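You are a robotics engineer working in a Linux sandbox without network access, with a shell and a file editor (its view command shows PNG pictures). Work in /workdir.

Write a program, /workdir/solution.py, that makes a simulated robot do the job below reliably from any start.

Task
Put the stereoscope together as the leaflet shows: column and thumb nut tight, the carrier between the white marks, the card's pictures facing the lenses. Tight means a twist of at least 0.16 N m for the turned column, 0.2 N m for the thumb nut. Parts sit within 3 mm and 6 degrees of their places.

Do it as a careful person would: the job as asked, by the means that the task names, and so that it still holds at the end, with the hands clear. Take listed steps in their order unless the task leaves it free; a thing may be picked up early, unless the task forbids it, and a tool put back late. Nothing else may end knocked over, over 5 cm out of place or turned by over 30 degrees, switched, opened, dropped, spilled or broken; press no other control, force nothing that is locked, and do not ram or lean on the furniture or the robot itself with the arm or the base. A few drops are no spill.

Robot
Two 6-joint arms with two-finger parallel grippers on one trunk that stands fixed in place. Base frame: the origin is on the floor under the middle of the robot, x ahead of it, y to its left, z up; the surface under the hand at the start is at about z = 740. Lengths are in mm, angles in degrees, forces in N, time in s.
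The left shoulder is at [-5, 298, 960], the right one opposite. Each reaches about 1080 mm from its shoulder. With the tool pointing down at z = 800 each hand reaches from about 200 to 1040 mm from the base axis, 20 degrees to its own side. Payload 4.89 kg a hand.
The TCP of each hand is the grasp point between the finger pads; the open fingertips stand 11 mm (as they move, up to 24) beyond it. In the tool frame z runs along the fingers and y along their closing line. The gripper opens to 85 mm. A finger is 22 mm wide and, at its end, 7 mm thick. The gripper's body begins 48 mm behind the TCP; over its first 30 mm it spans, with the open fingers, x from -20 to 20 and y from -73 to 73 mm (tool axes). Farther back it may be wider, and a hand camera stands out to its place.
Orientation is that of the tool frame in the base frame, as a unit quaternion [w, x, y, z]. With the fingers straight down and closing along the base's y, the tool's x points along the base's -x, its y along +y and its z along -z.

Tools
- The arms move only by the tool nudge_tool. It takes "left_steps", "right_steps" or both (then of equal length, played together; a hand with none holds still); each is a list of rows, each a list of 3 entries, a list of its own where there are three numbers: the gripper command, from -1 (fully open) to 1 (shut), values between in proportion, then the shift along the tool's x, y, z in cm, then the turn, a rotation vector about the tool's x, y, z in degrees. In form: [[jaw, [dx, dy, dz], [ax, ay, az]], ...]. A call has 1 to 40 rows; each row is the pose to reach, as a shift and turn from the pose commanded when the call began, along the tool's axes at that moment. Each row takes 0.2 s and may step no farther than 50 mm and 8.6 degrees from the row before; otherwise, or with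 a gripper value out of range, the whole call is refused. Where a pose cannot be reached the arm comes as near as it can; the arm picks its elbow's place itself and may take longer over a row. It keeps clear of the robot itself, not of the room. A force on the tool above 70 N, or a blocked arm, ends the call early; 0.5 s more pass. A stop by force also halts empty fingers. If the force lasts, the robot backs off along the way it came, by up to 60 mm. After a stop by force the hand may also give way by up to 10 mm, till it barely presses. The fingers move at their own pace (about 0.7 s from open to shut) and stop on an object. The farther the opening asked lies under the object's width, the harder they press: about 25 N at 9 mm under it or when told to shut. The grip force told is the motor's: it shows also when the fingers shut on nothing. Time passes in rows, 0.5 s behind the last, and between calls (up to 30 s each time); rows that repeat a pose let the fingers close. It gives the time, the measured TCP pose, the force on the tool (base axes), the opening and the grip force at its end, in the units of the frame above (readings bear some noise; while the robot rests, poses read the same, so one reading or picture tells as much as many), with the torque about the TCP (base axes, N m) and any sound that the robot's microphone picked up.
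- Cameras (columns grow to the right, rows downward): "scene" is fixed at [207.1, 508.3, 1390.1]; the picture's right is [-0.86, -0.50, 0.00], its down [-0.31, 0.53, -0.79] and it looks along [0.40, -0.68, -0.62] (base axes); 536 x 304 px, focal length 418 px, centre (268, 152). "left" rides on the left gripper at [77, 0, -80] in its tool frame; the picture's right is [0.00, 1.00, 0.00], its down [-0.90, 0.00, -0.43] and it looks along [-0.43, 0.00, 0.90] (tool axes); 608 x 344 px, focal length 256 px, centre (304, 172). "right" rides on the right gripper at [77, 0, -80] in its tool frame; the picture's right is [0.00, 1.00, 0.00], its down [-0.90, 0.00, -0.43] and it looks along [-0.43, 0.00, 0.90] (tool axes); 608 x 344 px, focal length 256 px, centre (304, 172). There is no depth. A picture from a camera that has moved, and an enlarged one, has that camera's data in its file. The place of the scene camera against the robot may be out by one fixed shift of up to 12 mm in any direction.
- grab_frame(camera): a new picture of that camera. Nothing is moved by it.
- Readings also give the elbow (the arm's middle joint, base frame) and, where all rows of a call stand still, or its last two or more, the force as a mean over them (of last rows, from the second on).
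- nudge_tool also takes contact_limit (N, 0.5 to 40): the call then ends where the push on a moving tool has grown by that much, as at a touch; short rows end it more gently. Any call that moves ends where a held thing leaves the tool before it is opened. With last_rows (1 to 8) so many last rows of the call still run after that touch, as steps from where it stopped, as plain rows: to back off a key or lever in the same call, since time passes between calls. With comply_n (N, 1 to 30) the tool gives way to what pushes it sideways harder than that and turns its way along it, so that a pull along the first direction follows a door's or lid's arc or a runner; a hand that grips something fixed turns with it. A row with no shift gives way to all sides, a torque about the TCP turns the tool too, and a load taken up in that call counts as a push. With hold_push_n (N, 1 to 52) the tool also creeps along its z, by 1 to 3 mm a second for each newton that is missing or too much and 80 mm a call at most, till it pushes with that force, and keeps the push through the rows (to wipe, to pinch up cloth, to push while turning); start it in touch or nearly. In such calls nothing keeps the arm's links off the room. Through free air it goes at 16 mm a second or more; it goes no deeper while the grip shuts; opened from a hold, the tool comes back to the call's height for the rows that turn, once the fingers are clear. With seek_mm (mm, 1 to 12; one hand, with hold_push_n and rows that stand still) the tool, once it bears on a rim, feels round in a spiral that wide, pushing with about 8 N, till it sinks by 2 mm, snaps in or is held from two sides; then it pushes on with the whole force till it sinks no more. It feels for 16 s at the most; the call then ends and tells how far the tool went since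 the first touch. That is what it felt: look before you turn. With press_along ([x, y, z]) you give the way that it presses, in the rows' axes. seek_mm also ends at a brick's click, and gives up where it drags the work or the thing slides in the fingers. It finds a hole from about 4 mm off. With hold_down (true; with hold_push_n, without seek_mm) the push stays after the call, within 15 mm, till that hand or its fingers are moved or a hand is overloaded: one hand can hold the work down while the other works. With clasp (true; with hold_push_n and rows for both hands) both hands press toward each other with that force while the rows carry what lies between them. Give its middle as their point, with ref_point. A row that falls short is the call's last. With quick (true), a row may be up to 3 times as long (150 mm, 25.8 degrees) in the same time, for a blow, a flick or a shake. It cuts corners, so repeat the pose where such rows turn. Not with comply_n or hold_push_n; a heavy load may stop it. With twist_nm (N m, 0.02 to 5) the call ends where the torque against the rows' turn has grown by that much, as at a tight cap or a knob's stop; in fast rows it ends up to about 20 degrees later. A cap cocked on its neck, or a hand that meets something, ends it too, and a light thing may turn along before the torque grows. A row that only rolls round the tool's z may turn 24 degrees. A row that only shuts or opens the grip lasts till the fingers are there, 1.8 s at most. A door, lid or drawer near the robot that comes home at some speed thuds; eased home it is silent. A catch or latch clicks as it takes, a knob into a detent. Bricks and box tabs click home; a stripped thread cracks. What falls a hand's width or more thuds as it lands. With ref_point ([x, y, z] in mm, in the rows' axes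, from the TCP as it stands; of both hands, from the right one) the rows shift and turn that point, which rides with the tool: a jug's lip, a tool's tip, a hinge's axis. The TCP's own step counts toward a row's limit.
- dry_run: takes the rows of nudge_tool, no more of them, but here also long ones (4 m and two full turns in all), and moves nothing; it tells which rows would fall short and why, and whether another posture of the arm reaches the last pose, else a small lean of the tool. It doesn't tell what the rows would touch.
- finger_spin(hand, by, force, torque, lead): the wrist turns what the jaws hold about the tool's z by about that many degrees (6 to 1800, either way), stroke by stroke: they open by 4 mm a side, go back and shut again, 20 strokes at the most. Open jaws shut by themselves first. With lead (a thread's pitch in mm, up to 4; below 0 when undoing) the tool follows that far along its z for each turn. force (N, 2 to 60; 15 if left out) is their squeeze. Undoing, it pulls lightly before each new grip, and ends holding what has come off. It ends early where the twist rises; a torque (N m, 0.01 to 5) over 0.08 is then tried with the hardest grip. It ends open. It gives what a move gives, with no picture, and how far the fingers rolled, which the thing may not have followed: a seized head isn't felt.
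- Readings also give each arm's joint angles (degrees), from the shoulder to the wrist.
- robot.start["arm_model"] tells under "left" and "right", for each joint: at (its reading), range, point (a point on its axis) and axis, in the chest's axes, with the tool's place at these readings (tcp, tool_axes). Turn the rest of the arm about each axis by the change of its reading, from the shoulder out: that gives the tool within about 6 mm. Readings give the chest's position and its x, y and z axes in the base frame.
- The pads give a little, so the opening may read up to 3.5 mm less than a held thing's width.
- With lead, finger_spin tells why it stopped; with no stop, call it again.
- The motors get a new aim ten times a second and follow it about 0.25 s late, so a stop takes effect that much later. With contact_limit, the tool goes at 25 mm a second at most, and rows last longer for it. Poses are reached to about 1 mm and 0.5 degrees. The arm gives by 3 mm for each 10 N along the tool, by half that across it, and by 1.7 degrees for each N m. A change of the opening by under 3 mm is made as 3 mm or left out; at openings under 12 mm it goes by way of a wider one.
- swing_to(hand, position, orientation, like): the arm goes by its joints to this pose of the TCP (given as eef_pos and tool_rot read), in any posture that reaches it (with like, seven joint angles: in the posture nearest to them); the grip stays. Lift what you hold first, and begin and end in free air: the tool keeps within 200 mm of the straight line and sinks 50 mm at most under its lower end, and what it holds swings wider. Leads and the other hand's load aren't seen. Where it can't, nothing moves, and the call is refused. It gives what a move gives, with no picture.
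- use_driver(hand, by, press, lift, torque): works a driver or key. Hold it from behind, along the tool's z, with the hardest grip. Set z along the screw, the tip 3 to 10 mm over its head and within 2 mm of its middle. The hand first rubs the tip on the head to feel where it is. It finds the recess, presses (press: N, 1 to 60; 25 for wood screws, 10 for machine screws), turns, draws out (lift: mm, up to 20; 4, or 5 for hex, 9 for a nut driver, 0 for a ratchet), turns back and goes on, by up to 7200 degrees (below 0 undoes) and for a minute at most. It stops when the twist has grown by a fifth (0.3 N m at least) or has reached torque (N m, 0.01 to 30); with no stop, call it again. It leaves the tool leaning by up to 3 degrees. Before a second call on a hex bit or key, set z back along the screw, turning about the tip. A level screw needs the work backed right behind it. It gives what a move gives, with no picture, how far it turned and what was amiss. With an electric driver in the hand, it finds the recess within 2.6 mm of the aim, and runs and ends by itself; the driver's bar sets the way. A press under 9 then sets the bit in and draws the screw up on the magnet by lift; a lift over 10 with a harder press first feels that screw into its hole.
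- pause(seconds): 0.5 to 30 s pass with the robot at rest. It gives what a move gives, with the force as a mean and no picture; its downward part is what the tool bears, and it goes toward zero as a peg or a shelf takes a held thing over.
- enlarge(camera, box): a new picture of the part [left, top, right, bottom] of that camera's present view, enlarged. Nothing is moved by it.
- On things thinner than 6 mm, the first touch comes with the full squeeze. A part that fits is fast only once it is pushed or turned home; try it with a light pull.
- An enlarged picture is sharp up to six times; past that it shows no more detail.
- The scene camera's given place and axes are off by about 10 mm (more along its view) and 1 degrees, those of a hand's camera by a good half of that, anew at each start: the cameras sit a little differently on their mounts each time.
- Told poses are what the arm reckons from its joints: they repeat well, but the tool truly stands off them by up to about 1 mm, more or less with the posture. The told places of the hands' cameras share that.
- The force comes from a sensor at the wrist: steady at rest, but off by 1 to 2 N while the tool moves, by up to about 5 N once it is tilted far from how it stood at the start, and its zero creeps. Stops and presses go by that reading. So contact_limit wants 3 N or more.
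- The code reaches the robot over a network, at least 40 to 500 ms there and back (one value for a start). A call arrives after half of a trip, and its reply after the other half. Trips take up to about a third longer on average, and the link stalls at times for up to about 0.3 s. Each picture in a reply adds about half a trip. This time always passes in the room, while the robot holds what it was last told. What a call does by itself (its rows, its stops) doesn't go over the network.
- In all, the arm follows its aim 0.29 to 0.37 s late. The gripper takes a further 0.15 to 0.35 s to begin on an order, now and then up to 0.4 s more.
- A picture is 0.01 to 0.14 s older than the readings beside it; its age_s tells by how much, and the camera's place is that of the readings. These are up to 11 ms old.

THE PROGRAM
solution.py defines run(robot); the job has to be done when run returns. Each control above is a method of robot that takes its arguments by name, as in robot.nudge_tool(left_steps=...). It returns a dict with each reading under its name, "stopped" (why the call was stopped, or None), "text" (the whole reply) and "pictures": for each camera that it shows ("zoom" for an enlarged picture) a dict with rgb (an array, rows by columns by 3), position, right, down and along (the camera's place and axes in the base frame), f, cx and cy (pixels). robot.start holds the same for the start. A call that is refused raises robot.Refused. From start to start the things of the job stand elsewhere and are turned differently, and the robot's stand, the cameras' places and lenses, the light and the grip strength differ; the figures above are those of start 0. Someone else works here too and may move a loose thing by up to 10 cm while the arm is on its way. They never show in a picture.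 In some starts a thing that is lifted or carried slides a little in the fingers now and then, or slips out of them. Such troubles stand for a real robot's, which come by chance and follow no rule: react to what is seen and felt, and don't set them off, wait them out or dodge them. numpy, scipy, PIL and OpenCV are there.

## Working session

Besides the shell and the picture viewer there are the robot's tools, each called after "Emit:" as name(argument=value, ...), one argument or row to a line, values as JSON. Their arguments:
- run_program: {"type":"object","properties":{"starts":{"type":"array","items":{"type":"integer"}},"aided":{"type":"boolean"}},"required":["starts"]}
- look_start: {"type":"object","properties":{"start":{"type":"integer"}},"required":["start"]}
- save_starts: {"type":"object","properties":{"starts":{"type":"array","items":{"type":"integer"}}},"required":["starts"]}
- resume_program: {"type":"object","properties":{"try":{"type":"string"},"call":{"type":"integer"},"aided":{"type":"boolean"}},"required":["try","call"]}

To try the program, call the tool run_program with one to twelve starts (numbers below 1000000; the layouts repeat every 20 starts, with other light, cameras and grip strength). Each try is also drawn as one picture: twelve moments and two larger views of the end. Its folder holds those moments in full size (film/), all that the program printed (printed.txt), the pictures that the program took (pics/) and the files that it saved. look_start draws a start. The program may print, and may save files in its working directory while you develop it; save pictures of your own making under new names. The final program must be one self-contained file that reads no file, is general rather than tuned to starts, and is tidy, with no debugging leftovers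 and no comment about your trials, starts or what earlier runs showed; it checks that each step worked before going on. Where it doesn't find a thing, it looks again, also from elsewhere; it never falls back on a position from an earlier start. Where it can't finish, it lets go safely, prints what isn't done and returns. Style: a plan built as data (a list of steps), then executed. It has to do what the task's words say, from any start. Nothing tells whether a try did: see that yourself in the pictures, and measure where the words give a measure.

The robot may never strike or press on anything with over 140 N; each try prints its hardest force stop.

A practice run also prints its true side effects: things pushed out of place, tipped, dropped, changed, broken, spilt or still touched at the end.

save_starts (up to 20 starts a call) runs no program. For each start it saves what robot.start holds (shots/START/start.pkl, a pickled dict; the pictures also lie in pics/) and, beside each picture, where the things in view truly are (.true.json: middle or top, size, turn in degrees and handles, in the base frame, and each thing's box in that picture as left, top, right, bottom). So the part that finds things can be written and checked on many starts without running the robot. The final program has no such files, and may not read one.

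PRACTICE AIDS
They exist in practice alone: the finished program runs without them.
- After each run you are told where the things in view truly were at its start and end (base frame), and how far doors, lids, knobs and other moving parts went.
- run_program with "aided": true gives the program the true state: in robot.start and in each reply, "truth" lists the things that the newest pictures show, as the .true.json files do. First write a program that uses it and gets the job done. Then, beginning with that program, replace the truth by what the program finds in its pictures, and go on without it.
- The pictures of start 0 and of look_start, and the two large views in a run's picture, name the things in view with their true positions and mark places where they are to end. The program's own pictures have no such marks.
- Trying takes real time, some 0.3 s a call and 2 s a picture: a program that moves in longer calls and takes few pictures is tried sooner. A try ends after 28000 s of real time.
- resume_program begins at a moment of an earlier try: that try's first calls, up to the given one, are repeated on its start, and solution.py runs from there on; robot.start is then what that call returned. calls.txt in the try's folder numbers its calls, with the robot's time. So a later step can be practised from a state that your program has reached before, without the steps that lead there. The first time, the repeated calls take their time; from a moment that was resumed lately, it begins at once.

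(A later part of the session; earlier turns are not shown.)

```bash
cd /workdir && ls -la . dev dev/src runs && wc -l dev/src/*.py && cat dev/src/10_geom.py
```

```text
.:
total 84
drwxr-xr-x  7 agent agent  4096 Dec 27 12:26 .
drwxr-xr-x 22 root  root   4096 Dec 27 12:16 ..
drwxr-xr-x  3 agent agent  4096 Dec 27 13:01 dev
drwxr-xr-x  2 agent agent  4096 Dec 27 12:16 pics
drwxr-xr-x 10 agent agent  4096 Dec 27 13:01 runs
drwxr-xr-x 22 agent agent  4096 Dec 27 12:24 shots
-rw-r--r--  1 agent agent 54542 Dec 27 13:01 solution.py
drwxr-xr-x  3 agent agent  4096 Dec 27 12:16 start0

dev:
total 22296
drwxr-xr-x 3 agent agent    4096 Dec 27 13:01 .
drwxr-xr-x 7 agent agent    4096 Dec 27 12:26 ..
-rw-r--r-- 1 agent agent   23181 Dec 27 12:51 _all.py
-rw-r--r-- 1 agent agent    1918 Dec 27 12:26 base.py
-rw-r--r-- 1 agent agent    2474 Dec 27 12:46 cal0.pkl
-rw-r--r-- 1 agent agent    2474 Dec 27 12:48 cal1.pkl
-rw-r--r-- 1 agent agent    4238 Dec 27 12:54 dims.py
-rw-r--r-- 1 agent agent    1538 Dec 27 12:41 e1.py
-rw-r--r-- 1 agent agent    1534 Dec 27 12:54 e2.py
-rw-r--r-- 1 agent agent    1876 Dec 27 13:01 e3.py
-rw-r--r-- 1 agent agent    2661 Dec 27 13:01 harness.py
-rw-r--r-- 1 agent agent     889 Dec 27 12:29 mont.py
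-rw-r--r-- 1 agent agent     974 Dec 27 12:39 ortho.py
-rw-r--r-- 1 agent agent    1207 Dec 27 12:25 ov.py
-rw-r--r-- 1 agent agent 3082841 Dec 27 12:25 ov0.png
-rw-r--r-- 1 agent agent 3164572 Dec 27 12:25 ov1.png
-rw-r--r-- 1 agent agent 3180054 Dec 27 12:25 ov2.png
-rw-r--r-- 1 agent agent 3177450 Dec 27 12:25 ov3.png
-rw-r--r-- 1 agent agent 3131609 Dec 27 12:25 ov4.png
drwxr-xr-x 2 agent agent    4096 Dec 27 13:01 src
-rw-r--r-- 1 agent agent 1469113 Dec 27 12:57 t.png
-rw-r--r-- 1 agent agent    1353 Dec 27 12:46 t1.py
-rw-r--r-- 1 agent agent 2040064 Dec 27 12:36 t2.png
-rw-r--r-- 1 agent agent    2962 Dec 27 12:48 t2.py
-rw-r--r-- 1 agent agent 3464097 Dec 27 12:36 t3.png
-rw-r--r-- 1 agent agent    1327 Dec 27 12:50 t3.py
-rw-r--r-- 1 agent agent     811 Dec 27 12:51 t4.py
-rw-r--r-- 1 agent agent    1990 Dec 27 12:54 tools.py

dev/src:
total 68
drwxr-xr-x 2 agent agent  4096 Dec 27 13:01 .
drwxr-xr-x 3 agent agent  4096 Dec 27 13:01 ..
-rw-r--r-- 1 agent agent 10166 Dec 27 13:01 10_geom.py
-rw-r--r-- 1 agent agent  6817 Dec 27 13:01 15_parts.py
-rw-r--r-- 1 agent agent  9848 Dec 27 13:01 20_vision.py
-rw-r--r-- 1 agent agent  9692 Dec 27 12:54 25_hand.py
-rw-r--r-- 1 agent agent  8150 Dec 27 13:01 40_room.py
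-rw-r--r-- 1 agent agent  5332 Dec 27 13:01 50_job.py

runs:
total 40
drwxr-xr-x 10 agent agent 4096 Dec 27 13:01 .
drwxr-xr-x  7 agent agent 4096 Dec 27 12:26 ..
drwxr-xr-x  3 agent agent 4096 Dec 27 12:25 002_start1
drwxr-xr-x  4 agent agent 4096 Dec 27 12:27 003_start0
drwxr-xr-x  4 agent agent 4096 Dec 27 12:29 004_start0
drwxr-xr-x  4 agent agent 4096 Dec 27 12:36 005_start0
drwxr-xr-x  4 agent agent 4096 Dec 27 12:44 006_start0
drwxr-xr-x  4 agent agent 4096 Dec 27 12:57 007_start0
drwxr-xr-x  4 agent agent 4096 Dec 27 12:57 007_start1
drwxr-xr-x  4 agent agent 4096 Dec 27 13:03 008_start1
  243 dev/src/10_geom.py
  130 dev/src/15_parts.py
  190 dev/src/20_vision.py
  195 dev/src/25_hand.py
  154 dev/src/40_room.py
  116 dev/src/50_job.py
 1028 total
"""Assembles the stereoscope as its leaflet shows. Lengths are in mm, angles in degrees, poses 4 x 4 matrices."""
import copy
import functools
import itertools
from dataclasses import dataclass, field, replace

import cv2
import numpy as np
from scipy import ndimage
from scipy.linalg import block_diag
from scipy.spatial import ConvexHull
from scipy.spatial.distance import cdist
from scipy.spatial.transform import Rotation

# ----------------------------------------------------------------------------------------------------------------
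# Poses
# ----------------------------------------------------------------------------------------------------------------

TABLE = 740.0
UP = np.array([0.0, 0.0, 1.0])
inv = np.linalg.inv
norm = np.linalg.norm


def frame(position=(0, 0, 0), axes=np.eye(3)):
    pose = np.eye(4)
    pose[:3, :3], pose[:3, 3] = axes, position
    return pose


def shift(x=0.0, y=0.0, z=0.0):
    return frame((x, y, z))


def turn(x=0.0, y=0.0, z=0.0):
    return frame(axes=Rotation.from_rotvec([x, y, z], degrees=True).as_matrix())


def from_vector(v):
    """The pose of a shift and a rotation vector."""
    return shift(*v[:3]) @ turn(*v[3:])


def to_vector(pose):
    return np.r_[pose[:3, 3], Rotation.from_matrix(pose[:3, :3]).as_rotvec(degrees=True)]


def apply(pose, points):
    return np.asarray(points, float) @ pose[:3, :3].T + pose[:3, 3]


def unit(v):
    return v / np.maximum(norm(v, axis=-1, keepdims=True), 1e-9)


def angle(a, b):
    return float(np.degrees(np.arccos(np.clip(unit(a) @ unit(b), -1, 1))))


def heading(v):
    return float(np.degrees(np.arctan2(v[1], v[0])))


def gap(a, b):
    """The distance and the angle between two poses."""
    v = to_vector(inv(a) @ b)
    return norm(v[:3]), norm(v[3:])


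def between(a, b, step=45.0, swing=8.0):
    """Evenly spaced poses on the straight way from a (left out) to b."""
    v = to_vector(inv(a) @ b)
    count = int(max(1, np.ceil(norm(v[:3]) / step), np.ceil(norm(v[3:]) / swing)))
    return [a @ from_vector(v * i / count) for i in range(1, count + 1)]


# ----------------------------------------------------------------------------------------------------------------
# Shapes
# ----------------------------------------------------------------------------------------------------------------

class Piece:
    """A convex solid of one material."""

    def __init__(self, points, material, bevel=0.0):
        points = np.array(points, float)
        hull = ConvexHull(points)
        self.material, self.bevel = material, bevel
        self.points = points[hull.vertices]
        self.planes = hull.equations[np.unique(np.round(hull.equations, 3) + 0.0, axis=0, return_index=True)[1]]
        self.triangles, self.normals = points[hull.simplices], hull.equations[:, :3]
        self.edges = [(*points[np.delete(hull.simplices[i], k)], self.normals[i], self.normals[j])
                      for i, neighbours in enumerate(hull.neighbors) for k, j in enumerate(neighbours)
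                      if j > i and self.normals[i] @ self.normals[j] < 0.99999]
        self.low, self.high = self.points.min(0), self.points.max(0)
        self.middle = (self.low + self.high) / 2
        self.radius = norm(self.points - self.middle, axis=1).max()

    def distance(self, points):
        """A lower bound of the distance from the solid; below zero inside."""
        return (points @ self.planes[:, :3].T + self.planes[:, 3]).max(-1)

    def hides(self, points, eye):
        """Which of the points the solid hides from the eye."""
        at_points = points @ self.planes[:, :3].T + self.planes[:, 3]
        at_eye = self.planes[:, :3] @ eye + self.planes[:, 3]
        with np.errstate(divide='ignore', invalid='ignore'):
            crossing = at_points / (at_points - at_eye)
        enter = np.where(at_points > 0, np.where(at_eye > 0, 2.0, crossing), 0.0).max(1)
        leave = np.where((at_points <= 0) & (at_eye > 0), crossing, 1.0).min(1)
        return enter < leave


def box(x, y, z, material, bevel=0.0):
    """A box from its three ranges; a single number stands for a range from minus that to plus that."""
    return Piece(list(itertools.product(*[(-r, r) if np.isscalar(r) else r for r in (x, y, z)])), material, bevel)


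def circle(radius, z, x=0.0, y=0.0, sides=32):
    a = np.arange(sides) * 2 * np.pi / sides
    return np.c_[x + radius * np.cos(a), y + radius * np.sin(a), np.full(sides, z)]


def lathe(profile, material, x=0.0, y=0.0, sides=32):
    """A turned solid from (radius, height) pairs."""
    return Piece(np.vstack([circle(r, z, x, y, sides) for r, z in profile]), material)


def painted(points, normal, closed=False):
    """The edges of a line that is drawn on a face."""
    points, normal = np.array(points, float), np.array(normal, float)
    return [(a, b, normal, normal) for a, b in zip(points, np.roll(points, -1, 0))][:None if closed else -1]


class Shape:
    """Convex pieces, with points spread along their edges and over their skin."""

    def __init__(self, pieces, lines=(), spacing=1.5):
        self.pieces = pieces
        self.corners = np.vstack([p.points for p in pieces])
        self.low, self.high = self.corners.min(0), self.corners.max(0)
        self.middle, self.radius = (self.low + self.high) / 2, norm(self.high - self.low) / 2
        self._spread_edges(lines, spacing)
        self._spread_skin(2 * spacing)

    def distance(self, points, without=None):
        return np.min([p.distance(points) for p in self.pieces if p is not without] + [np.full(len(points), 1e3)], 0)

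    def _spread_edges(self, lines, spacing):
        rows = []
        for piece in [None] + self.pieces:
            found = []
            for a, b, left, right in (piece.edges if piece else lines):
                count = int(max(1, round(norm(b - a) / spacing)))
                sharp = not piece or left @ right < 0.85
                found += [np.r_[a + (b - a) * (i + 0.5) / count, unit(b - a), left, right, sharp,
                                piece.bevel if piece and sharp else 0.0] for i in range(count)]
            found = np.array(found).reshape(-1, 14)
            if piece:
                at, left, right = found[:, :3], found[:, 6:9], found[:, 9:12]
                for probe in (2 * left - right, 2 * right - left, left + right):
                    found[self.distance(at + 0.2 * probe, piece) < 0, 12] = -1
            rows.append(found[found[:, 12] >= 0])
        rows = np.vstack(rows)
        self.at, self.along, self.left, self.right = np.split(rows[:, :12], 4, 1)
        self.sharp, self.bevel = rows[:, 12] > 0, rows[:, 13]

    def _spread_skin(self, spacing):
        chance = np.random.default_rng(0)
        skin, normals, materials = [], [], []
        for piece in self.pieces:
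            t = piece.triangles
            area = norm(np.cross(t[:, 1] - t[:, 0], t[:, 2] - t[:, 0]), axis=1) / 2
            picks = chance.choice(len(t), int(area.sum() / spacing ** 2) + 4, p=area / area.sum())
            points = np.einsum('nk,nkd->nd', chance.dirichlet([1, 1, 1], len(picks)), t[picks])
            bare = self.distance(points + 0.2 * piece.normals[picks], piece) > 0
            skin.append(points[bare])
            normals.append(piece.normals[picks][bare])
            materials += [piece.material] * int(bare.sum())
        self.skin, self.skin_normals, self.skin_materials = np.vstack(skin), np.vstack(normals), np.array(materials)

    def hides(self, points, eye):
        covered = np.zeros(len(points), bool)
        rays = eye - points
        lengths = np.maximum((rays ** 2).sum(1), 1e-9)

        def passing(thing):
            offsets = thing.middle - points
            nearest = np.clip((offsets * rays).sum(1) / lengths, 0, 1)
            return ((offsets - nearest[:, None] * rays) ** 2).sum(1) < thing.radius ** 2

        for piece in self.pieces if passing(self).any() else ():
            near = ~covered & passing(piece)
            if near.any():
                covered[near] = piece.hides(points[near], eye)
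        return covered

    def outline(self, eye):
        """The edge points that show from the eye: their places, directions, numbers, and which lie on a contour."""
        sight = unit(eye - self.at)
        left, right = (self.left * sight).sum(1), (self.right * sight).sum(1)
        contour = left * right < 0
        index = np.flatnonzero(contour | (self.sharp & (left > 0.08) & (right > 0.08)))
        outward = unit(self.left[index] + self.right[index])
        index, outward = (a[~self.hides(self.at[index] + 0.25 * outward, eye)] for a in (index, outward))
        across = unit(np.cross(self.along[index], sight[index]))
        across *= np.sign((across * outward).sum(1))[:, None]
        rounded = np.where(contour[index, None], across, outward) - self.left[index] - self.right[index]
        return self.at[index] + self.bevel[index, None] * rounded, self.along[index], index, contour[index]


@dataclass(eq=False)
class Body:
    """A shape at a pose."""
    shape: Shape
    pose: np.ndarray
    kind: str = ''

    @property
    def middle(self):
        return apply(self.pose, self.shape.middle)

    def clearance(self, balls):
        """The least distance from balls (rows of x, y, z, radius), as far as it is under 40 mm."""
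        points, radii, least = apply(inv(self.pose), balls[:, :3]), balls[:, 3], 40.0
        near = norm(np.clip(points, self.shape.low, self.shape.high) - points, axis=1) - radii < least
        points, radii = points[near], radii[near]
        for piece in self.shape.pieces if len(points) else ():
            boxed = norm(np.clip(points, piece.low, piece.high) - points, axis=1) - radii
            near = boxed < least
            if near.any():
                least = min(least, np.maximum(piece.distance(points[near]) - radii[near], boxed[near]).min())
        return least


def hidden(points, eye, screens):
    """Which of the points the bodies hide from the eye."""
    covered = np.zeros(len(points), bool)
    for body in screens:
        back = inv(body.pose)
        covered |= body.shape.hides(apply(back, points), apply(back, eye))
    return covered
```

```bash
cd /workdir && cat dev/src/15_parts.py dev/src/20_vision.py
```

```text
# ----------------------------------------------------------------------------------------------------------------
# The parts. Each has its origin in the middle of its underside, z up and x along the rail, from the hood to the card.
# ----------------------------------------------------------------------------------------------------------------

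SIDES = (-1, 1)
HOOD_X, BOARD_X, FIN_X, CARRIER_X = -118.0, -85.0, -53.0, 100.0
PINS = [(x, side * 9.0) for x in (HOOD_X, BOARD_X) for side in SIDES] + [(FIN_X + side * 10, 0) for side in SIDES]
LENS_Y = 31.0


def mirrored(low, high):
    return [(low, high), (-high, -low)]


def oval(x, half_width, half_height):
    a = np.arange(40) * 2 * np.pi / 40
    c, s = np.cos(a).round(9), np.sin(a).round(9)
    return np.c_[np.full(40, x), half_width * np.sign(c) * abs(c) ** 0.55, 37 + half_height * np.sign(s) * abs(s) ** 0.55]


def make_shapes():
    foot = Shape([lathe([(59.5, 0), (59.5, 11), (51, 16), (21, 24)], 'iron', sides=48),
                  lathe([(19, 24), (18, 26)], 'iron'),
                  lathe([(4, 26), (4, 37), (3.2, 38)], 'steel', sides=16)], spacing=2.0)
    column = Shape([lathe([(18.3, 0), (18.3, 7), (13, 13)], 'wood'),
                    lathe([(13, 13), (13, 16), (16, 29), (16, 51), (10.7, 78)], 'wood'),
                    lathe([(10.7, 78), (15, 87), (15, 95)], 'wood'),
                    lathe([(3.8, 95), (3.8, 117), (3, 118)], 'brass', sides=16)])
    marks = [line for x in (79, 81, 119, 121) for line in painted([(x, -15, 12), (x, 15, 12)], UP)]
    rail = Shape([box((-140, 160), 16, (0, 12), 'wood', 0.5)]
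                 + [lathe([(2.3, 12), (2.3, 19), (1.3, 22)], 'brass', x, y, 12) for x, y in PINS],
                 marks + painted(circle(4.5, 12, sides=16), UP, True), spacing=2.0)
    nut = Shape([lathe([(13.3, 3), (13.3, 13), (12.5, 14)], 'brass'), lathe([(9, 0), (9, 3)], 'brass')],
                painted(circle(4.2, 14, sides=16), UP, True))
    hood = Shape([Piece(np.vstack([oval(x, 61, 24.5) for x in (-17.5, 23.5)]), 'tin'),
                  Piece(np.vstack([oval(x, 61, 24.5) for x in (-23.5, -17.5)]), 'felt'),
                  box(20, 20, (0, 13), 'wood', 0.5)], spacing=2.0)
    board = Shape([box(10.5, 60, (0, 12), 'wood', 0.5), box(7, 60, (12, 20), 'wood', 0.5),
                   box(7, 13.5, (20, 74), 'wood', 0.5)]
                  + [box(7, y, (20, 74), 'wood', 0.5) for y in mirrored(48.5, 60)]
                  + [box(x, y, (20, 74), 'wood', 0.3) for x in mirrored(3.5, 7)
                     for y in mirrored(13.5, 17.5) + mirrored(44.5, 48.5)])
    window = [circle(12.8, 0, sides=24)[:, [2, 0, 1]] + (side * 3, 0, 19) for side in SIDES]
    lens = Shape([box(3, 17, (0, 66), 'brass', 0.5)],
                 [line for ring, side in zip(window, SIDES) for line in painted(ring, (side, 0, 0), True)])
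    arch = [(side * (7 + 12 * np.cos(a)), y, 48 + 12 * np.sin(a))
            for side in SIDES for y in (-3, 3) for a in np.linspace(0, np.pi / 2, 7)]
    fin = Shape([box(19, 9, (0, 12), 'wood', 0.5),
                 Piece(arch + list(itertools.product((-19, 19), (-3, 3), [12])), 'wood', 0.5)])
    clip = [(1.5, 24), (4.4, 24), (4.4, 58), (4, 58), (1.5, 50)]
    carrier = Shape([box(11, 96, (12, 24), 'wood', 0.8)]
                    + [box(19, y, (0, 12), 'wood', 0.8) for y in mirrored(17, 24)]
                    + [Piece([(side * x, y, z) for x, z in clip for y in ys], 'brass')
                       for side in SIDES for ys in mirrored(79.5, 85.5)]
                    + [box(4, y, (24, 46), 'brass') for y in mirrored(91, 94)], spacing=2.0)
    card = Shape([box(0.8, 89, (0, 89), 'card')], spacing=2.5)
    holder = Shape([box(52, 98, (0, 16), 'beech')], spacing=3.0)
    leaflet = Shape([Piece([(x, side * 210, z) for side in SIDES for x, z in ((0, 0), (153, 265), (193, 0))], 'paper')],
                    spacing=8.0)
    return dict(leaflet=leaflet, foot=foot, column=column, rail=rail, nut=nut, hood=hood, board=board,
                lens=lens, fin=fin, carrier=carrier, card=card, holder=holder)


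SHAPES = make_shapes()



@dataclass(frozen=True)
class Hold:
    """A way to grip a part: the pads' middle, the closing line, the width there and how far the tips go past it."""
    point: tuple
    closing: tuple
    width: float
    reach: float
    cost: float = 0.0
    leans: tuple = (0, 12, -12, 24, -24, 36, -36)
    fitting: bool = True

    def tool(self, lean, flip):
        """The tool's pose in the part's frame, leaning about the closing line."""
        y = np.array(self.closing, float) * flip
        z = Rotation.from_rotvec(np.array(self.closing, float) * lean, degrees=True).apply(-UP)
        return frame(self.point + z * (self.reach - fingertip(self.width)), np.c_[np.cross(y, z), y, z])


X, Y = (1, 0, 0), (0, 1, 0)
STEEP = (0, 15, -15, 30, -30, 45, -45, 60, -60)
HOLDS = dict(
    column=[Hold((0, 0, 75), Y, 30, 18, leans=(0,)), Hold((0, 0, 42), Y, 32, 8, 1, STEEP, False)],
    rail=[Hold((x, 0, 8), Y, 32, reach, abs(x - 12) / 60 + (5.5 - reach) / 10)
          for x in (12, 35, -15, 60) for reach in (5.5, 3, 0.5)],
    nut=[Hold((0, 0, 9), Y, 26.5, 5.5, leans=(0,)), Hold((0, 0, 9), Y, 26.5, 2.5, 1, fitting=False)],
    hood=[Hold((0, 0, 60), X, 47, 14)],
    board=[Hold((0, 0, 69), X, 14, reach, (5 - reach) / 5) for reach in (5, 3, 1)]
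    + [Hold((0, 0, 60), Y, 35, 8, 1, STEEP, False)],
    lens=[Hold((0, 0, 60), X, 6, reach, (11 - reach) / 30) for reach in (11, 4, 2, 0)],
    fin=[Hold((0, 0, 46), Y, 6, reach, (12 - reach) / 30) for reach in (12, 4)],
    carrier=[Hold((0, y, 19), X, 22, reach, abs(y) / 60 + (4.5 - reach) / 5)
             for y, reach in ((0, 4.5), (0, 2), (42, 4.5), (-42, 4.5))],
    card=[Hold((0, y, 78), X, 1.6, 10, abs(y) / 60) for y in (0, 30, -30)])
TURNS = dict(column=12, nut=12, foot=12, board=2, lens=2, fin=2, carrier=2, holder=2)


def likenesses(kind):
    """The turns about its upright axis that leave a part looking the same."""
    count = TURNS.get(kind, 1)
    return [turn(z=360 * i / count) for i in range(count)]


@dataclass(frozen=True)
class Step:
    """A step of the leaflet: a part goes down by depth onto its base, where it then sits at seat."""
    part: str
    base: str
    seat: tuple
    depth: float
    twist: float = 0.0


PLAN = [Step('column', 'foot', (0, 0, 26), 12, twist=0.16),
        Step('rail', 'column', (0, 0, 95), 23),
        Step('nut', 'rail', (0, 0, 12), 11, twist=0.2),
        Step('hood', 'rail', (HOOD_X, 0, 12), 10),
        Step('board', 'rail', (BOARD_X, 0, 12), 10),
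        Step('lens 1', 'board', (0, LENS_Y, 20), 54),
        Step('lens 2', 'board', (0, -LENS_Y, 20), 54),
        Step('fin', 'rail', (FIN_X, 0, 12), 10),
        Step('carrier', 'rail', (CARRIER_X, 0, 0), 12),
        Step('card', 'carrier', (0, 0, 24), 34)]

# ----------------------------------------------------------------------------------------------------------------
# Pictures, and fitting shapes to their edges
# ----------------------------------------------------------------------------------------------------------------

CAMERA = frame((77, 0, -80), np.array([[0, 1, 0], [-0.9026, 0, -0.4306], [-0.4306, 0, 0.9026]]).T)
CAMERA[:3, :3] = Rotation.from_matrix(CAMERA[:3, :3]).as_matrix()
DEGREE = np.pi / 180


class Mount:
    """How a hand camera truly sits against its told place."""
    SPREAD = np.array([5.0, 5.0, 5.0, 0.6, 0.6, 0.6])

    def __init__(self):
        self.pose = np.eye(4)


class View:
    """A picture of a hand camera; screens are the bodies that may hide something in it."""

    def __init__(self, picture, mount, screens=()):
        self.rgb, self.mount, self.screens = picture['rgb'], mount, list(screens)
        axes = Rotation.from_matrix(np.c_[picture['right'], picture['down'], picture['along']]).as_matrix()
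        self.told = frame(picture['position'], axes)
        self.tool = self.told @ inv(CAMERA)
        self.f, self.centre = picture['f'], np.array([picture['cx'], picture['cy']]) - 0.5
        self.size = np.array(self.rgb.shape[1::-1])
        red, green, blue = np.moveaxis(self.rgb.astype(np.float32), 2, 0)
        self.tones = np.dstack([(red + green + blue) / 3, red - green, green - blue])

    @property
    def pose(self):
        return self.told @ self.mount.pose

    def from_tool(self):
        """The same view in the tool's frame, for things that ride with the tool."""
        view, back = copy.copy(self), inv(self.tool)
        view.told, view.tool = CAMERA, np.eye(4)
        view.screens = [replace(body, pose=back @ body.pose) for body in self.screens]
        return view

    def pixels(self, points):
        local = apply(inv(self.pose), points)
        return self.centre + self.f * local[..., :2] / np.maximum(local[..., 2:], 1e-3)

    def holds(self, pixels, margin=0):
        return ((pixels >= margin) & (pixels <= self.size - 1 - margin)).all(-1)

    def hidden(self, points, owner=None):
        return hidden(points, self.pose[:3, 3], [body for body in self.screens if body is not owner])


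def sample(image, pixels):
    flat = pixels.reshape(len(pixels), -1, 2).astype(np.float32)
    values = cv2.remap(image, flat[..., 0], flat[..., 1], cv2.INTER_LINEAR, borderMode=cv2.BORDER_REPLICATE)
    return values.reshape(pixels.shape[:-1] + image.shape[2:])


class Trace:
    """The picture's edges across one body's outline in one view, and how the outline moves with the poses."""
    STEPS, PEAKS = 24, 4

    def __init__(self, view, body, reach):
        to_camera = inv(view.pose) @ body.pose
        at, along, index, contour = body.shape.outline(inv(to_camera)[:3, 3])
        local, tangent = apply(to_camera, at), along @ to_camera[:3, :3].T
        depth = np.maximum(local[:, 2:], 1e-3)
        pixels = view.centre + view.f * local[:, :2] / depth
        course = tangent[:, :2] - local[:, :2] / depth * tangent[:, 2:]
        keep = view.holds(pixels, 4) & (norm(course, axis=1) > 0.2)
        keep[keep] = ~view.hidden(apply(body.pose, at[keep]), body)
        self.count = int(keep.sum())
        if not self.count:
            return
        at, local, depth, course = at[keep], local[keep], depth[keep], course[keep]
        self.index, self.contour, self.pixels = index[keep], contour[keep], pixels[keep]
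        self.weight = np.minimum(norm(course, axis=1), 1) * np.where(self.contour, 1.0, 0.5)
        self.scale = view.f / float(np.median(depth))
        course = unit(course)
        self.normal = np.c_[-course[:, 1], course[:, 0]]
        lever = np.c_[self.normal, -(self.normal * local[:, :2] / depth).sum(1)] * view.f / depth / self.scale
        self.by_mount = -np.c_[lever, np.cross(local, lever) * DEGREE]
        lever = lever @ to_camera[:3, :3]
        self.by_pose = np.c_[lever, np.cross(at, lever) * DEGREE]
        self._find_edges(view, course, reach)

    def _find_edges(self, view, course, reach):
        step = max(0.5, reach * self.scale / self.STEPS)
        steps = np.arange(-self.STEPS - 4, self.STEPS + 5) * step
        aside = np.array([-1, -0.5, 0, 0.5, 1]) * np.clip(0.7 * self.scale, 1.5, 5)
        tones = cv2.GaussianBlur(view.tones, (0, 0), step / 2) if step > 1 else view.tones
        grid = (self.pixels[:, None, None] + steps[:, None, None] * self.normal[:, None, None]
                + aside[:, None] * course[:, None, None])
        profile = sample(tones, grid).mean(2)
        width = max(1.0, 1.0 / step)
        slope = ndimage.gaussian_filter1d(profile, width, axis=1, order=1) * width * 2.5
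        level = ndimage.uniform_filter1d(profile[..., 0], 9, axis=1) + 25
        strength = np.sqrt((slope ** 2) @ np.array([1.0, 2.0, 2.0])) / level
        before, middle, after = strength[:, 3:-5], strength[:, 4:-4], strength[:, 5:-3]
        self.step = step / self.scale
        self.response = middle / (middle + 0.15)
        peaks = np.where((middle > before) & (middle >= after), middle, 0)
        best = np.argsort(-peaks, 1)[:, :self.PEAKS]
        before, middle, after, peaks = (np.take_along_axis(a, best, 1) for a in (before, middle, after, peaks))
        fine = np.clip(0.5 * (before - after) / np.minimum(before - 2 * middle + after, -1e-6), -0.5, 0.5)
        self.offsets = (best - self.STEPS + fine) * self.step
        self.strengths = peaks ** 2 / (peaks ** 2 + 0.12 ** 2)

    def match(self, moved, tolerance):
        """For an outline moved by so much: each point's distance from its edge, and how far to trust that."""
        misses = self.offsets - moved[:, None]
        likely = self.strengths * np.exp(-0.5 * (misses / tolerance) ** 2)
        total = likely.sum(1)
        return (likely * misses).sum(1) / (total + 1e-9), self.weight * np.minimum(total, 1)


def outer(spread, axes):
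    """The stiffness that holds a pose within a spread, which is given along and about other axes than its own."""
    change = np.zeros((6, 6))
    change[:3, :3] = change[3:, 3:] = axes[:3, :3]
    change[:3, 3:] = np.cross(axes[:3, 3], axes[:3, :3].T).T * DEGREE
    return change.T @ np.diag(1 / np.array(spread, float) ** 2) @ change


@dataclass
class Guess:
    """A body to be fitted to its views. It lies within spread of its present pose, along and about the given axes."""
    body: Body
    views: list
    spread: tuple
    axes: np.ndarray = None

    def __post_init__(self):
        self.pose = self.body.pose.copy()
        self.axes = frame(self.body.middle) if self.axes is None else self.axes
        self.stiffness = outer(self.spread, inv(self.axes) @ self.pose)

    def search(self, reach, swing, freedoms=(0, 1, 5)):
        """Moves the body to the best place on a grid of two shifts and a turn, numbered as in spread."""
        traces = [t for t in (Trace(view, self.body, 1.6 * reach) for view in self.views) if t.count]
        shifts = np.linspace(-reach, reach, 21)
        swings = np.linspace(-swing, swing, 11) if swing else [0]
        grid = np.zeros((21 * 21 * len(swings), 6))
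        grid[:, freedoms] = list(itertools.product(shifts, shifts, swings))
        axes = inv(self.body.pose) @ self.axes
        turns = grid[:, 3:] @ axes[:3, :3].T
        moves = np.c_[grid[:, :3] @ axes[:3, :3].T + np.cross(axes[:3, 3], turns) * DEGREE, turns]
        scores = -1e-6 * (grid ** 2).sum(1)
        for t in traces:
            some = np.arange(0, t.count, 1 + t.count // 200)
            places = np.clip(np.rint(moves @ t.by_pose[some].T / t.step).astype(int) + t.STEPS, 0, 2 * t.STEPS)
            scores += t.response[some, places] @ t.weight[some] * t.count / len(some)
        self.body.pose = self.body.pose @ axes @ from_vector(grid[scores.argmax()]) @ inv(axes)


def fit(guesses, reaches=(3.0, 1.5, 1.0), mount=None):
    """Fits bodies, and a camera's mount if one is given, to the edges in their views.

    Returns for each body the share of its outline that lies on edges.
    """
    free = [g.body for g in guesses] + ([mount] if mount else [])
    priors = [g.pose for g in guesses] + ([np.eye(4)] if mount else [])
    stiffness = block_diag(*[g.stiffness for g in guesses], *([np.diag(mount.SPREAD ** -2)] if mount else []))
    for reach in reaches:
        traces = [(k, Trace(view, g.body, reach)) for k, g in enumerate(guesses) for view in g.views]
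        traces = [(k, t) for k, t in traces if t.count]
        strain = np.concatenate([to_vector(inv(prior) @ thing.pose) for prior, thing in zip(priors, free)])
        change = np.zeros(len(strain))
        for narrowing in (0.6, 0.45, 0.35, 0.25, 0.2, 0.2):
            matrix, pull = stiffness.copy(), -stiffness @ (strain + change)
            for k, t in traces:
                columns = np.r_[6 * k:6 * k + 6, 6 * len(guesses):len(strain)]
                slopes = np.c_[t.by_pose, t.by_mount] if mount else t.by_pose
                misses, trust = t.match(slopes @ change[columns], max(reach * narrowing, 0.7 / t.scale))
                weighed = slopes.T * trust / (0.6 ** 2 + (1.5 / t.scale) ** 2)
                matrix[np.ix_(columns, columns)] += weighed @ slopes
                pull[columns] += weighed @ misses
            change += np.linalg.solve(matrix, pull)
        for k, thing in enumerate(free):
            thing.pose = thing.pose @ from_vector(change[6 * k:6 * k + 6])
    return [edge_share(g.body, g.views) for g in guesses]


def edge_share(body, views):
    """The share of a body's visible outline that lies on edges of the pictures."""
    traces = [t for t in (Trace(view, body, 1.0) for view in views) if t.count]
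    found = sum(t.match(np.zeros(t.count), max(0.5, 1.0 / t.scale))[1].sum() for t in traces)
    return float(found / (sum(t.weight.sum() for t in traces) + 5))
```

```bash
cd /workdir && cat dev/src/25_hand.py dev/src/40_room.py
```

```text
# ----------------------------------------------------------------------------------------------------------------
# The gripper and the arm
# ----------------------------------------------------------------------------------------------------------------

WIDEST = 85.0
DOWN = turn(y=180)


def fingertip(opening):
    """How far the fingertips stand beyond the TCP."""
    return 11 + 0.955 * (np.sqrt(57.15 ** 2 - (opening / 2 - 5.1) ** 2) - 43.2)


def pad_shape(opening):
    half, tip = opening / 2 + 0.1, fingertip(opening)
    profile = [(10.85, tip - 37), (10.85, tip - 3), (9.95, tip - 0.9), (7.85, tip)]
    pads = [Piece([(a * x, side * y, z) for a in SIDES for y in (half, half + 6.8) for x, z in profile], 'pad')
            for side in SIDES]
    return Shape(pads, spacing=1.0)


@functools.cache
def finger_shape(opening):
    """The fingers and their links, as far as they block the camera's view."""
    half, tip = opening / 2, fingertip(opening)
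    pieces = []
    for side in SIDES:
        pieces += [box(11.5, (side * (half - 0.3), side * (half + 8)), (tip - 38, tip + 0.7), 'pad'),
                   box(8.5, (side * (half + 7), side * (half + 15)), (tip - 38, tip - 4), 'pad'),
                   Piece([(a * x, side * y, z) for a in SIDES for x, y, z in (
                       (15, half, tip - 38), (15, half + 17, tip - 34), (15, half + 36, tip - 42),
                       (15, 76, -66), (20, half, tip - 44), (20, 5, -78))], 'pad')]
    return Shape(pieces, spacing=50)


def row_of_balls(a, b, radius, count):
    return np.c_[np.linspace(a, b, count), np.full(count, radius)]


@functools.cache
def hand_balls(opening):
    """Balls (x, y, z, radius) in the tool frame that cover the gripper and its camera."""
    half, tip = opening / 2, fingertip(opening)
    knuckle = (half + 26, tip - 44)
    rows = [row_of_balls((x, half + y, tip - (1 if abs(x) < 9 else 2)), (x, half + y, tip - 36), 1, 11)
            for x in (-10, -7, -3.5, 0, 3.5, 7, 10) for y in (1, 6)]
    rows += [row_of_balls((x, half + 10, tip - 9), (x, half + 10, tip - 37), 4, 6) for x in (-3.5, 3.5)]
    rows += [row_of_balls((x, half + 8, tip - 43), (x, *knuckle), 7, 3) for x in (-8, 0, 8)]
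    rows += [row_of_balls((x, *knuckle), (x, 60 + opening / 20, -64), 8, 5) for x in (-7, 7)]
    rows += [row_of_balls((x, half + 8, tip - 46), (x, 13, -75), 7, 5) for x in (-13, 0, 13)]
    rows += [[(0, 0, -63, 15), (0, 18, -63, 15), (0, 25, -85, 20), (0, 50, -78, 14), (-40, 12, -90, 20),
              (-40, 12, -110, 20), (90, 5, -92, 22), (62, 0, -110, 12), (0, 0, -135, 45), (0, 0, -175, 45)]]
    balls = np.vstack(rows)
    return np.vstack([balls, balls * (1, -1, 1, 1)])


def placed(pose, balls):
    return np.c_[apply(pose, balls[:, :3]), balls[:, 3]]


class Trouble(Exception):
    """A step did not go as it should."""


class Link:
    """The robot and its newest readings."""

    def __init__(self, robot):
        self.robot, self.readings = robot, dict(robot.start)

    def call(self, control, **arguments):
        try:
            reply = getattr(self.robot, control)(**arguments)
        except self.robot.Refused as refusal:
            raise Trouble(f'{control} was refused: {refusal}') from refusal
        self.readings.update(reply)
        return reply


class Arm:
    """One arm with its gripper and its camera."""
    UPPER, FORE, SIDEWAYS, WRIST, TOOL = 425.0, 392.2, 134.0, 100.0, 242.0
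    ROLL = 168.0

    def __init__(self, link, side):
        self.link, self.side, self.mount = link, side, Mount()
        self.mirror = np.array([1, -1 if side == 'left' else 1, 1])
        self.base = np.add(link.readings['chest position'], link.readings['arm_model'][side]['point'][0])
        self.aim = WIDEST
        self.held, self.grip = None, np.eye(4)

    @property
    def pose(self):
        w, x, y, z = self.link.readings[self.side + '_tool_rot']
        return frame(self.link.readings[self.side + '_eef_pos'], Rotation.from_quat([x, y, z, w]).as_matrix())

    @property
    def opening(self):
        return float(np.clip(self.link.readings[self.side + '_opening'], 0, WIDEST + 0.5))

    @property
    def force(self):
        return np.array(self.link.readings[self.side + '_wrist_force'])

    def _wrist(self, position, z):
        """The wrist's middle, the normal of the arm's plane and the last link but one, as on a right arm."""
        z = z * self.mirror
        wrist = (position - self.base) * self.mirror - self.TOOL * z
        bearing = np.arctan2(wrist[1], wrist[0]) - np.arcsin(self.SIDEWAYS / max(norm(wrist[:2]), self.SIDEWAYS))
        inward = np.array([-np.sin(bearing), np.cos(bearing), 0])
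        return wrist, inward, unit(np.cross(z, inward))

    def roll(self, pose):
        """The last joint's angle at a pose."""
        link = self._wrist(pose[:3, 3], pose[:3, 2])[2]
        x, z = pose[:3, 0] * self.mirror, pose[:3, 2] * self.mirror
        return float(np.degrees(np.arctan2(np.cross(-link, x) @ z, -link @ x)))

    def rolled(self, position, z, roll):
        """The pose with that position, tool axis and angle of the last joint."""
        link = self._wrist(position, z)[2]
        x = -(link * np.cos(roll * DEGREE) + np.cross(z * self.mirror, link) * np.sin(roll * DEGREE)) * self.mirror
        return frame(position, np.c_[x, np.cross(z, x), z])

    def links(self, pose):
        """Balls that cover the arm at a pose, or None where the pose is beyond its joints."""
        wrist, inward, link = self._wrist(pose[:3, 3], pose[:3, 2])
        z, ahead = pose[:3, 2] * self.mirror, np.cross(inward, UP)
        joint = wrist - self.WRIST * link - (self.SIDEWAYS - 7) * inward
        along, span = joint @ ahead, np.hypot(joint @ ahead, joint[2])
        if not (240 < span < 806 and along > 130 and abs(z @ inward) < 0.94 and abs(self.roll(pose)) < self.ROLL):
            return None
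        lean = np.arctan2(along, joint[2]) - np.arccos(
            (self.UPPER ** 2 + span ** 2 - self.FORE ** 2) / (2 * self.UPPER * span))
        elbow = self.UPPER * (np.sin(lean) * ahead + np.cos(lean) * UP) + 7 * inward
        if not -55 < heading((link @ ahead, link[2])) + heading((joint[2] - elbow[2], along - elbow @ ahead)) < 200:
            return None
        balls = np.vstack([row_of_balls(138 * inward, elbow + 131 * inward, 60, 7),
                           row_of_balls(elbow, elbow + 65 * inward, 62, 2), row_of_balls(elbow, joint, 46, 8),
                           row_of_balls(joint - 8 * inward, joint + 127 * inward - 15 * link, 50, 4),
                           row_of_balls(wrist - 55 * link, wrist, 48, 2),
                           row_of_balls(wrist - 15 * z, wrist + 45 * z, 50, 2)])
        return np.c_[balls[:, :3] * self.mirror + self.base, balls[:, 3]]

    def swing(self, a, b, step=44.0, swing=7.0):
        """Poses from a (left out) to b along a line, on which the last joint turns evenly."""
        rolls = self.roll(a), self.roll(b)
        rough = norm(b[:3, 3] - a[:3, 3]) / step, abs(rolls[1] - rolls[0]) / swing, gap(a, b)[1] / swing
        for count in itertools.count(int(max(1, *np.ceil(rough)))):
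            shares = np.arange(1, count + 1) / count
            poses = [self.rolled(a[:3, 3] + (b[:3, 3] - a[:3, 3]) * s, unit(a[:3, 2] + (b[:3, 2] - a[:3, 2]) * s),
                                 rolls[0] + (rolls[1] - rolls[0]) * s) for s in shares]
            if count > 150 or all(gap(p, q)[1] < swing + 1 for p, q in zip([a] + poses, poses)):
                return poses

    def play(self, poses, opening=None, **options):
        """Takes the tool through the poses, one to a row; returns the last reply."""
        self.aim = self.aim if opening is None else float(np.clip(opening, 0, WIDEST))
        origin, poses = self.pose, list(poses)
        while True:
            moves = [to_vector(inv(origin) @ pose) for pose in poses[:40]]
            moves = list(itertools.takewhile(lambda v: norm(v[3:]) < 165, moves))
            rows = [[1 - 2 * self.aim / WIDEST, (v[:3] / 10).tolist(), v[3:].tolist()] for v in moves]
            reply = self.link.call('nudge_tool', **{self.side + '_steps': rows}, **options)
            origin, poses = poses[len(rows) - 1], poses[len(rows):]
            if reply['stopped'] or not poses:
                return reply

    def slide(self, goal, step=20.0, rest=1, **options):
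        """Moves straight to a pose nearby."""
        return self.play(between(self.pose, goal, step, 5.0) + [goal] * rest, **options)

    def set_fingers(self, opening):
        return self.play([self.pose], opening)

    def picture(self, screens, points=None):
        """A new view, enlarged to the given points if there are any."""
        if points is None:
            picture = self.link.call('grab_frame', camera=self.side)['pictures'][self.side]
        else:
            picture = self.link.call('enlarge', camera=self.side, box=self._window(points))['pictures']['zoom']
        view = View(picture, self.mount, screens)
        view.screens.append(Body(finger_shape(round(self.opening)), view.tool))
        return view

    def _window(self, points):
        whole = self.link.robot.start['pictures'][self.side]
        size = np.array(whole['rgb'].shape[1::-1])
        local = apply(inv(self.pose @ CAMERA @ self.mount.pose), points)
        pixels = np.clip((whole['cx'], whole['cy']) + whole['f'] * local[:, :2] / np.maximum(local[:, 2:], 20), 0, size)
        half = size / 2 * np.clip(((np.ptp(pixels, axis=0) + 8) / size).max(), 1 / 6, 0.9)
        middle = np.clip((pixels.min(0) + pixels.max(0)) / 2, half, size - half)
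        return np.rint(np.r_[middle - half, middle + half]).astype(int).tolist()


# ----------------------------------------------------------------------------------------------------------------
# Planning: free ways, grips and viewpoints
# ----------------------------------------------------------------------------------------------------------------

def raised(pose, height):
    return shift(z=height) @ pose


def approach_width(hold):
    return round(hold.width + 14)


@functools.cache
def load_balls(shape):
    points = np.vstack([shape.corners[::1 + len(shape.corners) // 120], shape.skin[::1 + len(shape.skin) // 150]])
    return np.c_[points, np.zeros(len(points))]


@dataclass
class Grasp:
    """How an arm takes a part (the part then lying at start), and the pose in which it is to leave it."""
    arm: Arm
    hold: Hold
    tool: np.ndarray
    start: np.ndarray
    end: np.ndarray
    cost: float


class Room:
    """What stands on the table, and where the arms may go."""
    HOVER = 70.0

    def __init__(self, arms):
        self.arms, self.bodies, self.wall = arms, {}, -570.0

    def others(self, *left_out):
        busy = list(left_out) + [arm.held for arm in self.arms]
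        return [body for body in self.bodies.values() if not any(body is b for b in busy)]

    def clearance(self, balls, bodies):
        middle = (balls[:, :3].min(0) + balls[:, :3].max(0)) / 2
        radius = (norm(balls[:, :3] - middle, axis=1) + balls[:, 3]).max() + 40
        return min([(balls[:, 2] - balls[:, 3]).min() - TABLE, (balls[:, 1] - balls[:, 3]).min() - self.wall - 8]
                   + [b.clearance(balls) for b in bodies if norm(b.middle - middle) < radius + b.shape.radius])

    def room_at(self, arm, pose, opening, bodies, load=None):
        """How much room there is round an arm, its hand and its load (balls in the tool frame) at a pose."""
        links = arm.links(pose)
        if links is None:
            return -100.0
        least = min(self.clearance(links, bodies) - 3,
                    self.clearance(placed(pose, hand_balls(round(opening))), bodies))
        return least if load is None else min(least, self.clearance(placed(pose, load), bodies))

    def route(self, arm, goal, start=None):
        """Poses that lead the arm and what it holds to the goal, or None."""
        start = arm.pose if start is None else start
        bodies, opening = self.others(), arm.opening
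        load = None if arm.held is None else placed(arm.grip, load_balls(arm.held.shape))
        other = self.arms[1 - self.arms.index(arm)]
        still = placed(other.pose, hand_balls(85)[hand_balls(85)[:, 3] > 6])
        still = still if other.links(other.pose) is None else np.vstack([still, other.links(other.pose)])

        def room(pose):
            least = self.room_at(arm, pose, opening, bodies, load)
            if least > -100:
                moving = np.vstack([arm.links(pose), placed(pose, np.array([(0, 0, -30, 80), (60, 0, -90, 60)]))])
                least = min(least, (cdist(moving[:, :3], still[:, :3]) - moving[:, 3:] - still[:, 3]).min() - 10)
            return least

        def above(pose, height):
            pose = raised(pose, max(0.0, height - pose[2, 3]))
            inward = unit((arm.base - pose[:3, 3]) * (1, 1, 0))
            return next((p for p in (shift(*inward * d) @ pose for d in range(0, 200, 20)) if arm.links(p) is not None),
                        pose)

        ends = [min(15.0, room(pose)) - 1.5 for pose in (start, goal)]
        top = max(start[2, 3], goal[2, 3])
        centre = arm.rolled(np.array([560, arm.base[1] * 0.45, 1120]), -UP, (arm.roll(start) + arm.roll(goal)) / 2)
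        detours = [[]] + [[above(start, top + h), above(goal, top + h)] for h in (0, 40, 90, 150, 220)]
        detours += [[above(start, h), centre, above(goal, h)] for h in (top + 40, 1060, 1130)]
        for detour, least in itertools.product(detours, (13.5,)):
            corners = [start] + detour + [goal]
            legs = [(a, b) for a, b in zip(corners, corners[1:]) if max(gap(a, b)) > 0.5] or [(start, goal)]
            checks = (pose for a, b in legs for pose in arm.swing(a, b, 16, 6))
            if all(room(pose) >= min([least] + [end for end, at in zip(ends, (start, goal))
                                                if norm(at[:2, 3] - pose[:2, 3]) < 80]) for pose in checks):
                return [pose for a, b in legs for pose in arm.swing(a, b, 44 if load is None else 36) + [b]]
        return None

    def handling_cost(self, arm, hold, tool, part, pose, rise, bodies):
        """The cost of gripping or releasing a part at a pose and moving it up from there, or None if that won't go."""
        at = pose @ tool
        lean, slant = angle(at[:3, 2], -UP), abs(at[2, 1])
        if lean > 62 or slant > 0.35 or any(arm.links(raised(at, h)) is None for h in (0, rise)):
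            return None
        opening = approach_width(hold)
        away = at @ shift(z=-self.HOVER)
        least = self.room_at(arm, at, hold.width, bodies)
        for pose_there, width, near in ((at, opening, bodies + [replace(part, pose=pose)]), (away, opening, bodies),
                                        (at @ shift(z=-self.HOVER / 2), opening, bodies),
                                        (raised(at, rise), hold.width, bodies)):
            if least < 1.4:
                return None
            least = min(least, self.room_at(arm, pose_there, width, near))
        if least < 1.4:
            return None
        return lean / 60 + 3 * slant + (abs(arm.roll(at)) / 200) ** 2 + max(0.0, 5 - least) / 20

    def grasp(self, part, ends, rise, bodies, fitting=True, start=None):
        """The best way to bring a part from where it lies to one of the poses in ends, or None."""
        start = part.pose if start is None else start
        turns = likenesses(part.kind)
        options = [(hold.cost + abs(lean) / 60 + (arm.side == 'left') * 0.3, arm, hold, lean, flip)
                   for arm in self.arms for hold in HOLDS[part.kind] if hold.fitting or not fitting
                   for lean in hold.leans for flip in (SIDES if len(turns) == 1 else [1])]
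        best = None
        for cost, arm, hold, lean, flip in sorted(options, key=lambda option: option[0]):
            if best and cost > best.cost - 0.3:
                break
            tool, chosen = hold.tool(lean, flip), []
            for poses, lift in (([start], 40.0), (ends, rise)):
                rated = [(self.handling_cost(arm, hold, tool, part, p @ t, lift, bodies), p @ t)
                         for p in poses for t in turns]
                rated = [r for r in rated if r[0] is not None]
                if not rated:
                    break
                chosen.append(min(rated, key=lambda r: r[0]))
            else:
                total = cost + chosen[0][0] + chosen[1][0]
                if not best or total < best.cost:
                    best = Grasp(arm, hold, tool, chosen[0][1], chosen[1][1], total)
        return best

    def viewpoints(self, arm, body, earlier=(), distance=None):
        """Tool poses from which the arm's camera sees a body well and from a new side, the best first."""
        distance = distance or max(210.0, 1.5 * body.shape.radius)
        bodies, rated = self.others(), []
        points = apply(body.pose, body.shape.at[::1 + len(body.shape.at) // 60])
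        for bearing, lean, extra in itertools.product(range(0, 360, 30), (0, -20, 16), (0, 80)):
            axes = turn(z=bearing) @ DOWN @ turn(y=lean)
            along = (axes @ CAMERA)[:3, 2]
            eye = body.middle - along * (distance + extra)
            pose = shift(*(eye - (axes @ CAMERA)[:3, 3])) @ axes
            if arm.links(pose) is not None:
                novelty = min([angle(along, body.middle - view.pose[:3, 3]) for view in earlier] + [45]) / 45
                effort = abs(arm.roll(pose) - arm.roll(arm.pose)) / 400 + abs(lean) / 100 + extra / 200
                rated.append((effort - novelty + 2 * hidden(points, eye, self.others(body)).mean(), pose))
        for _, pose in sorted(rated, key=lambda r: r[0]):
            if self.room_at(arm, pose, arm.opening, bodies) > 15:
                yield pose
```

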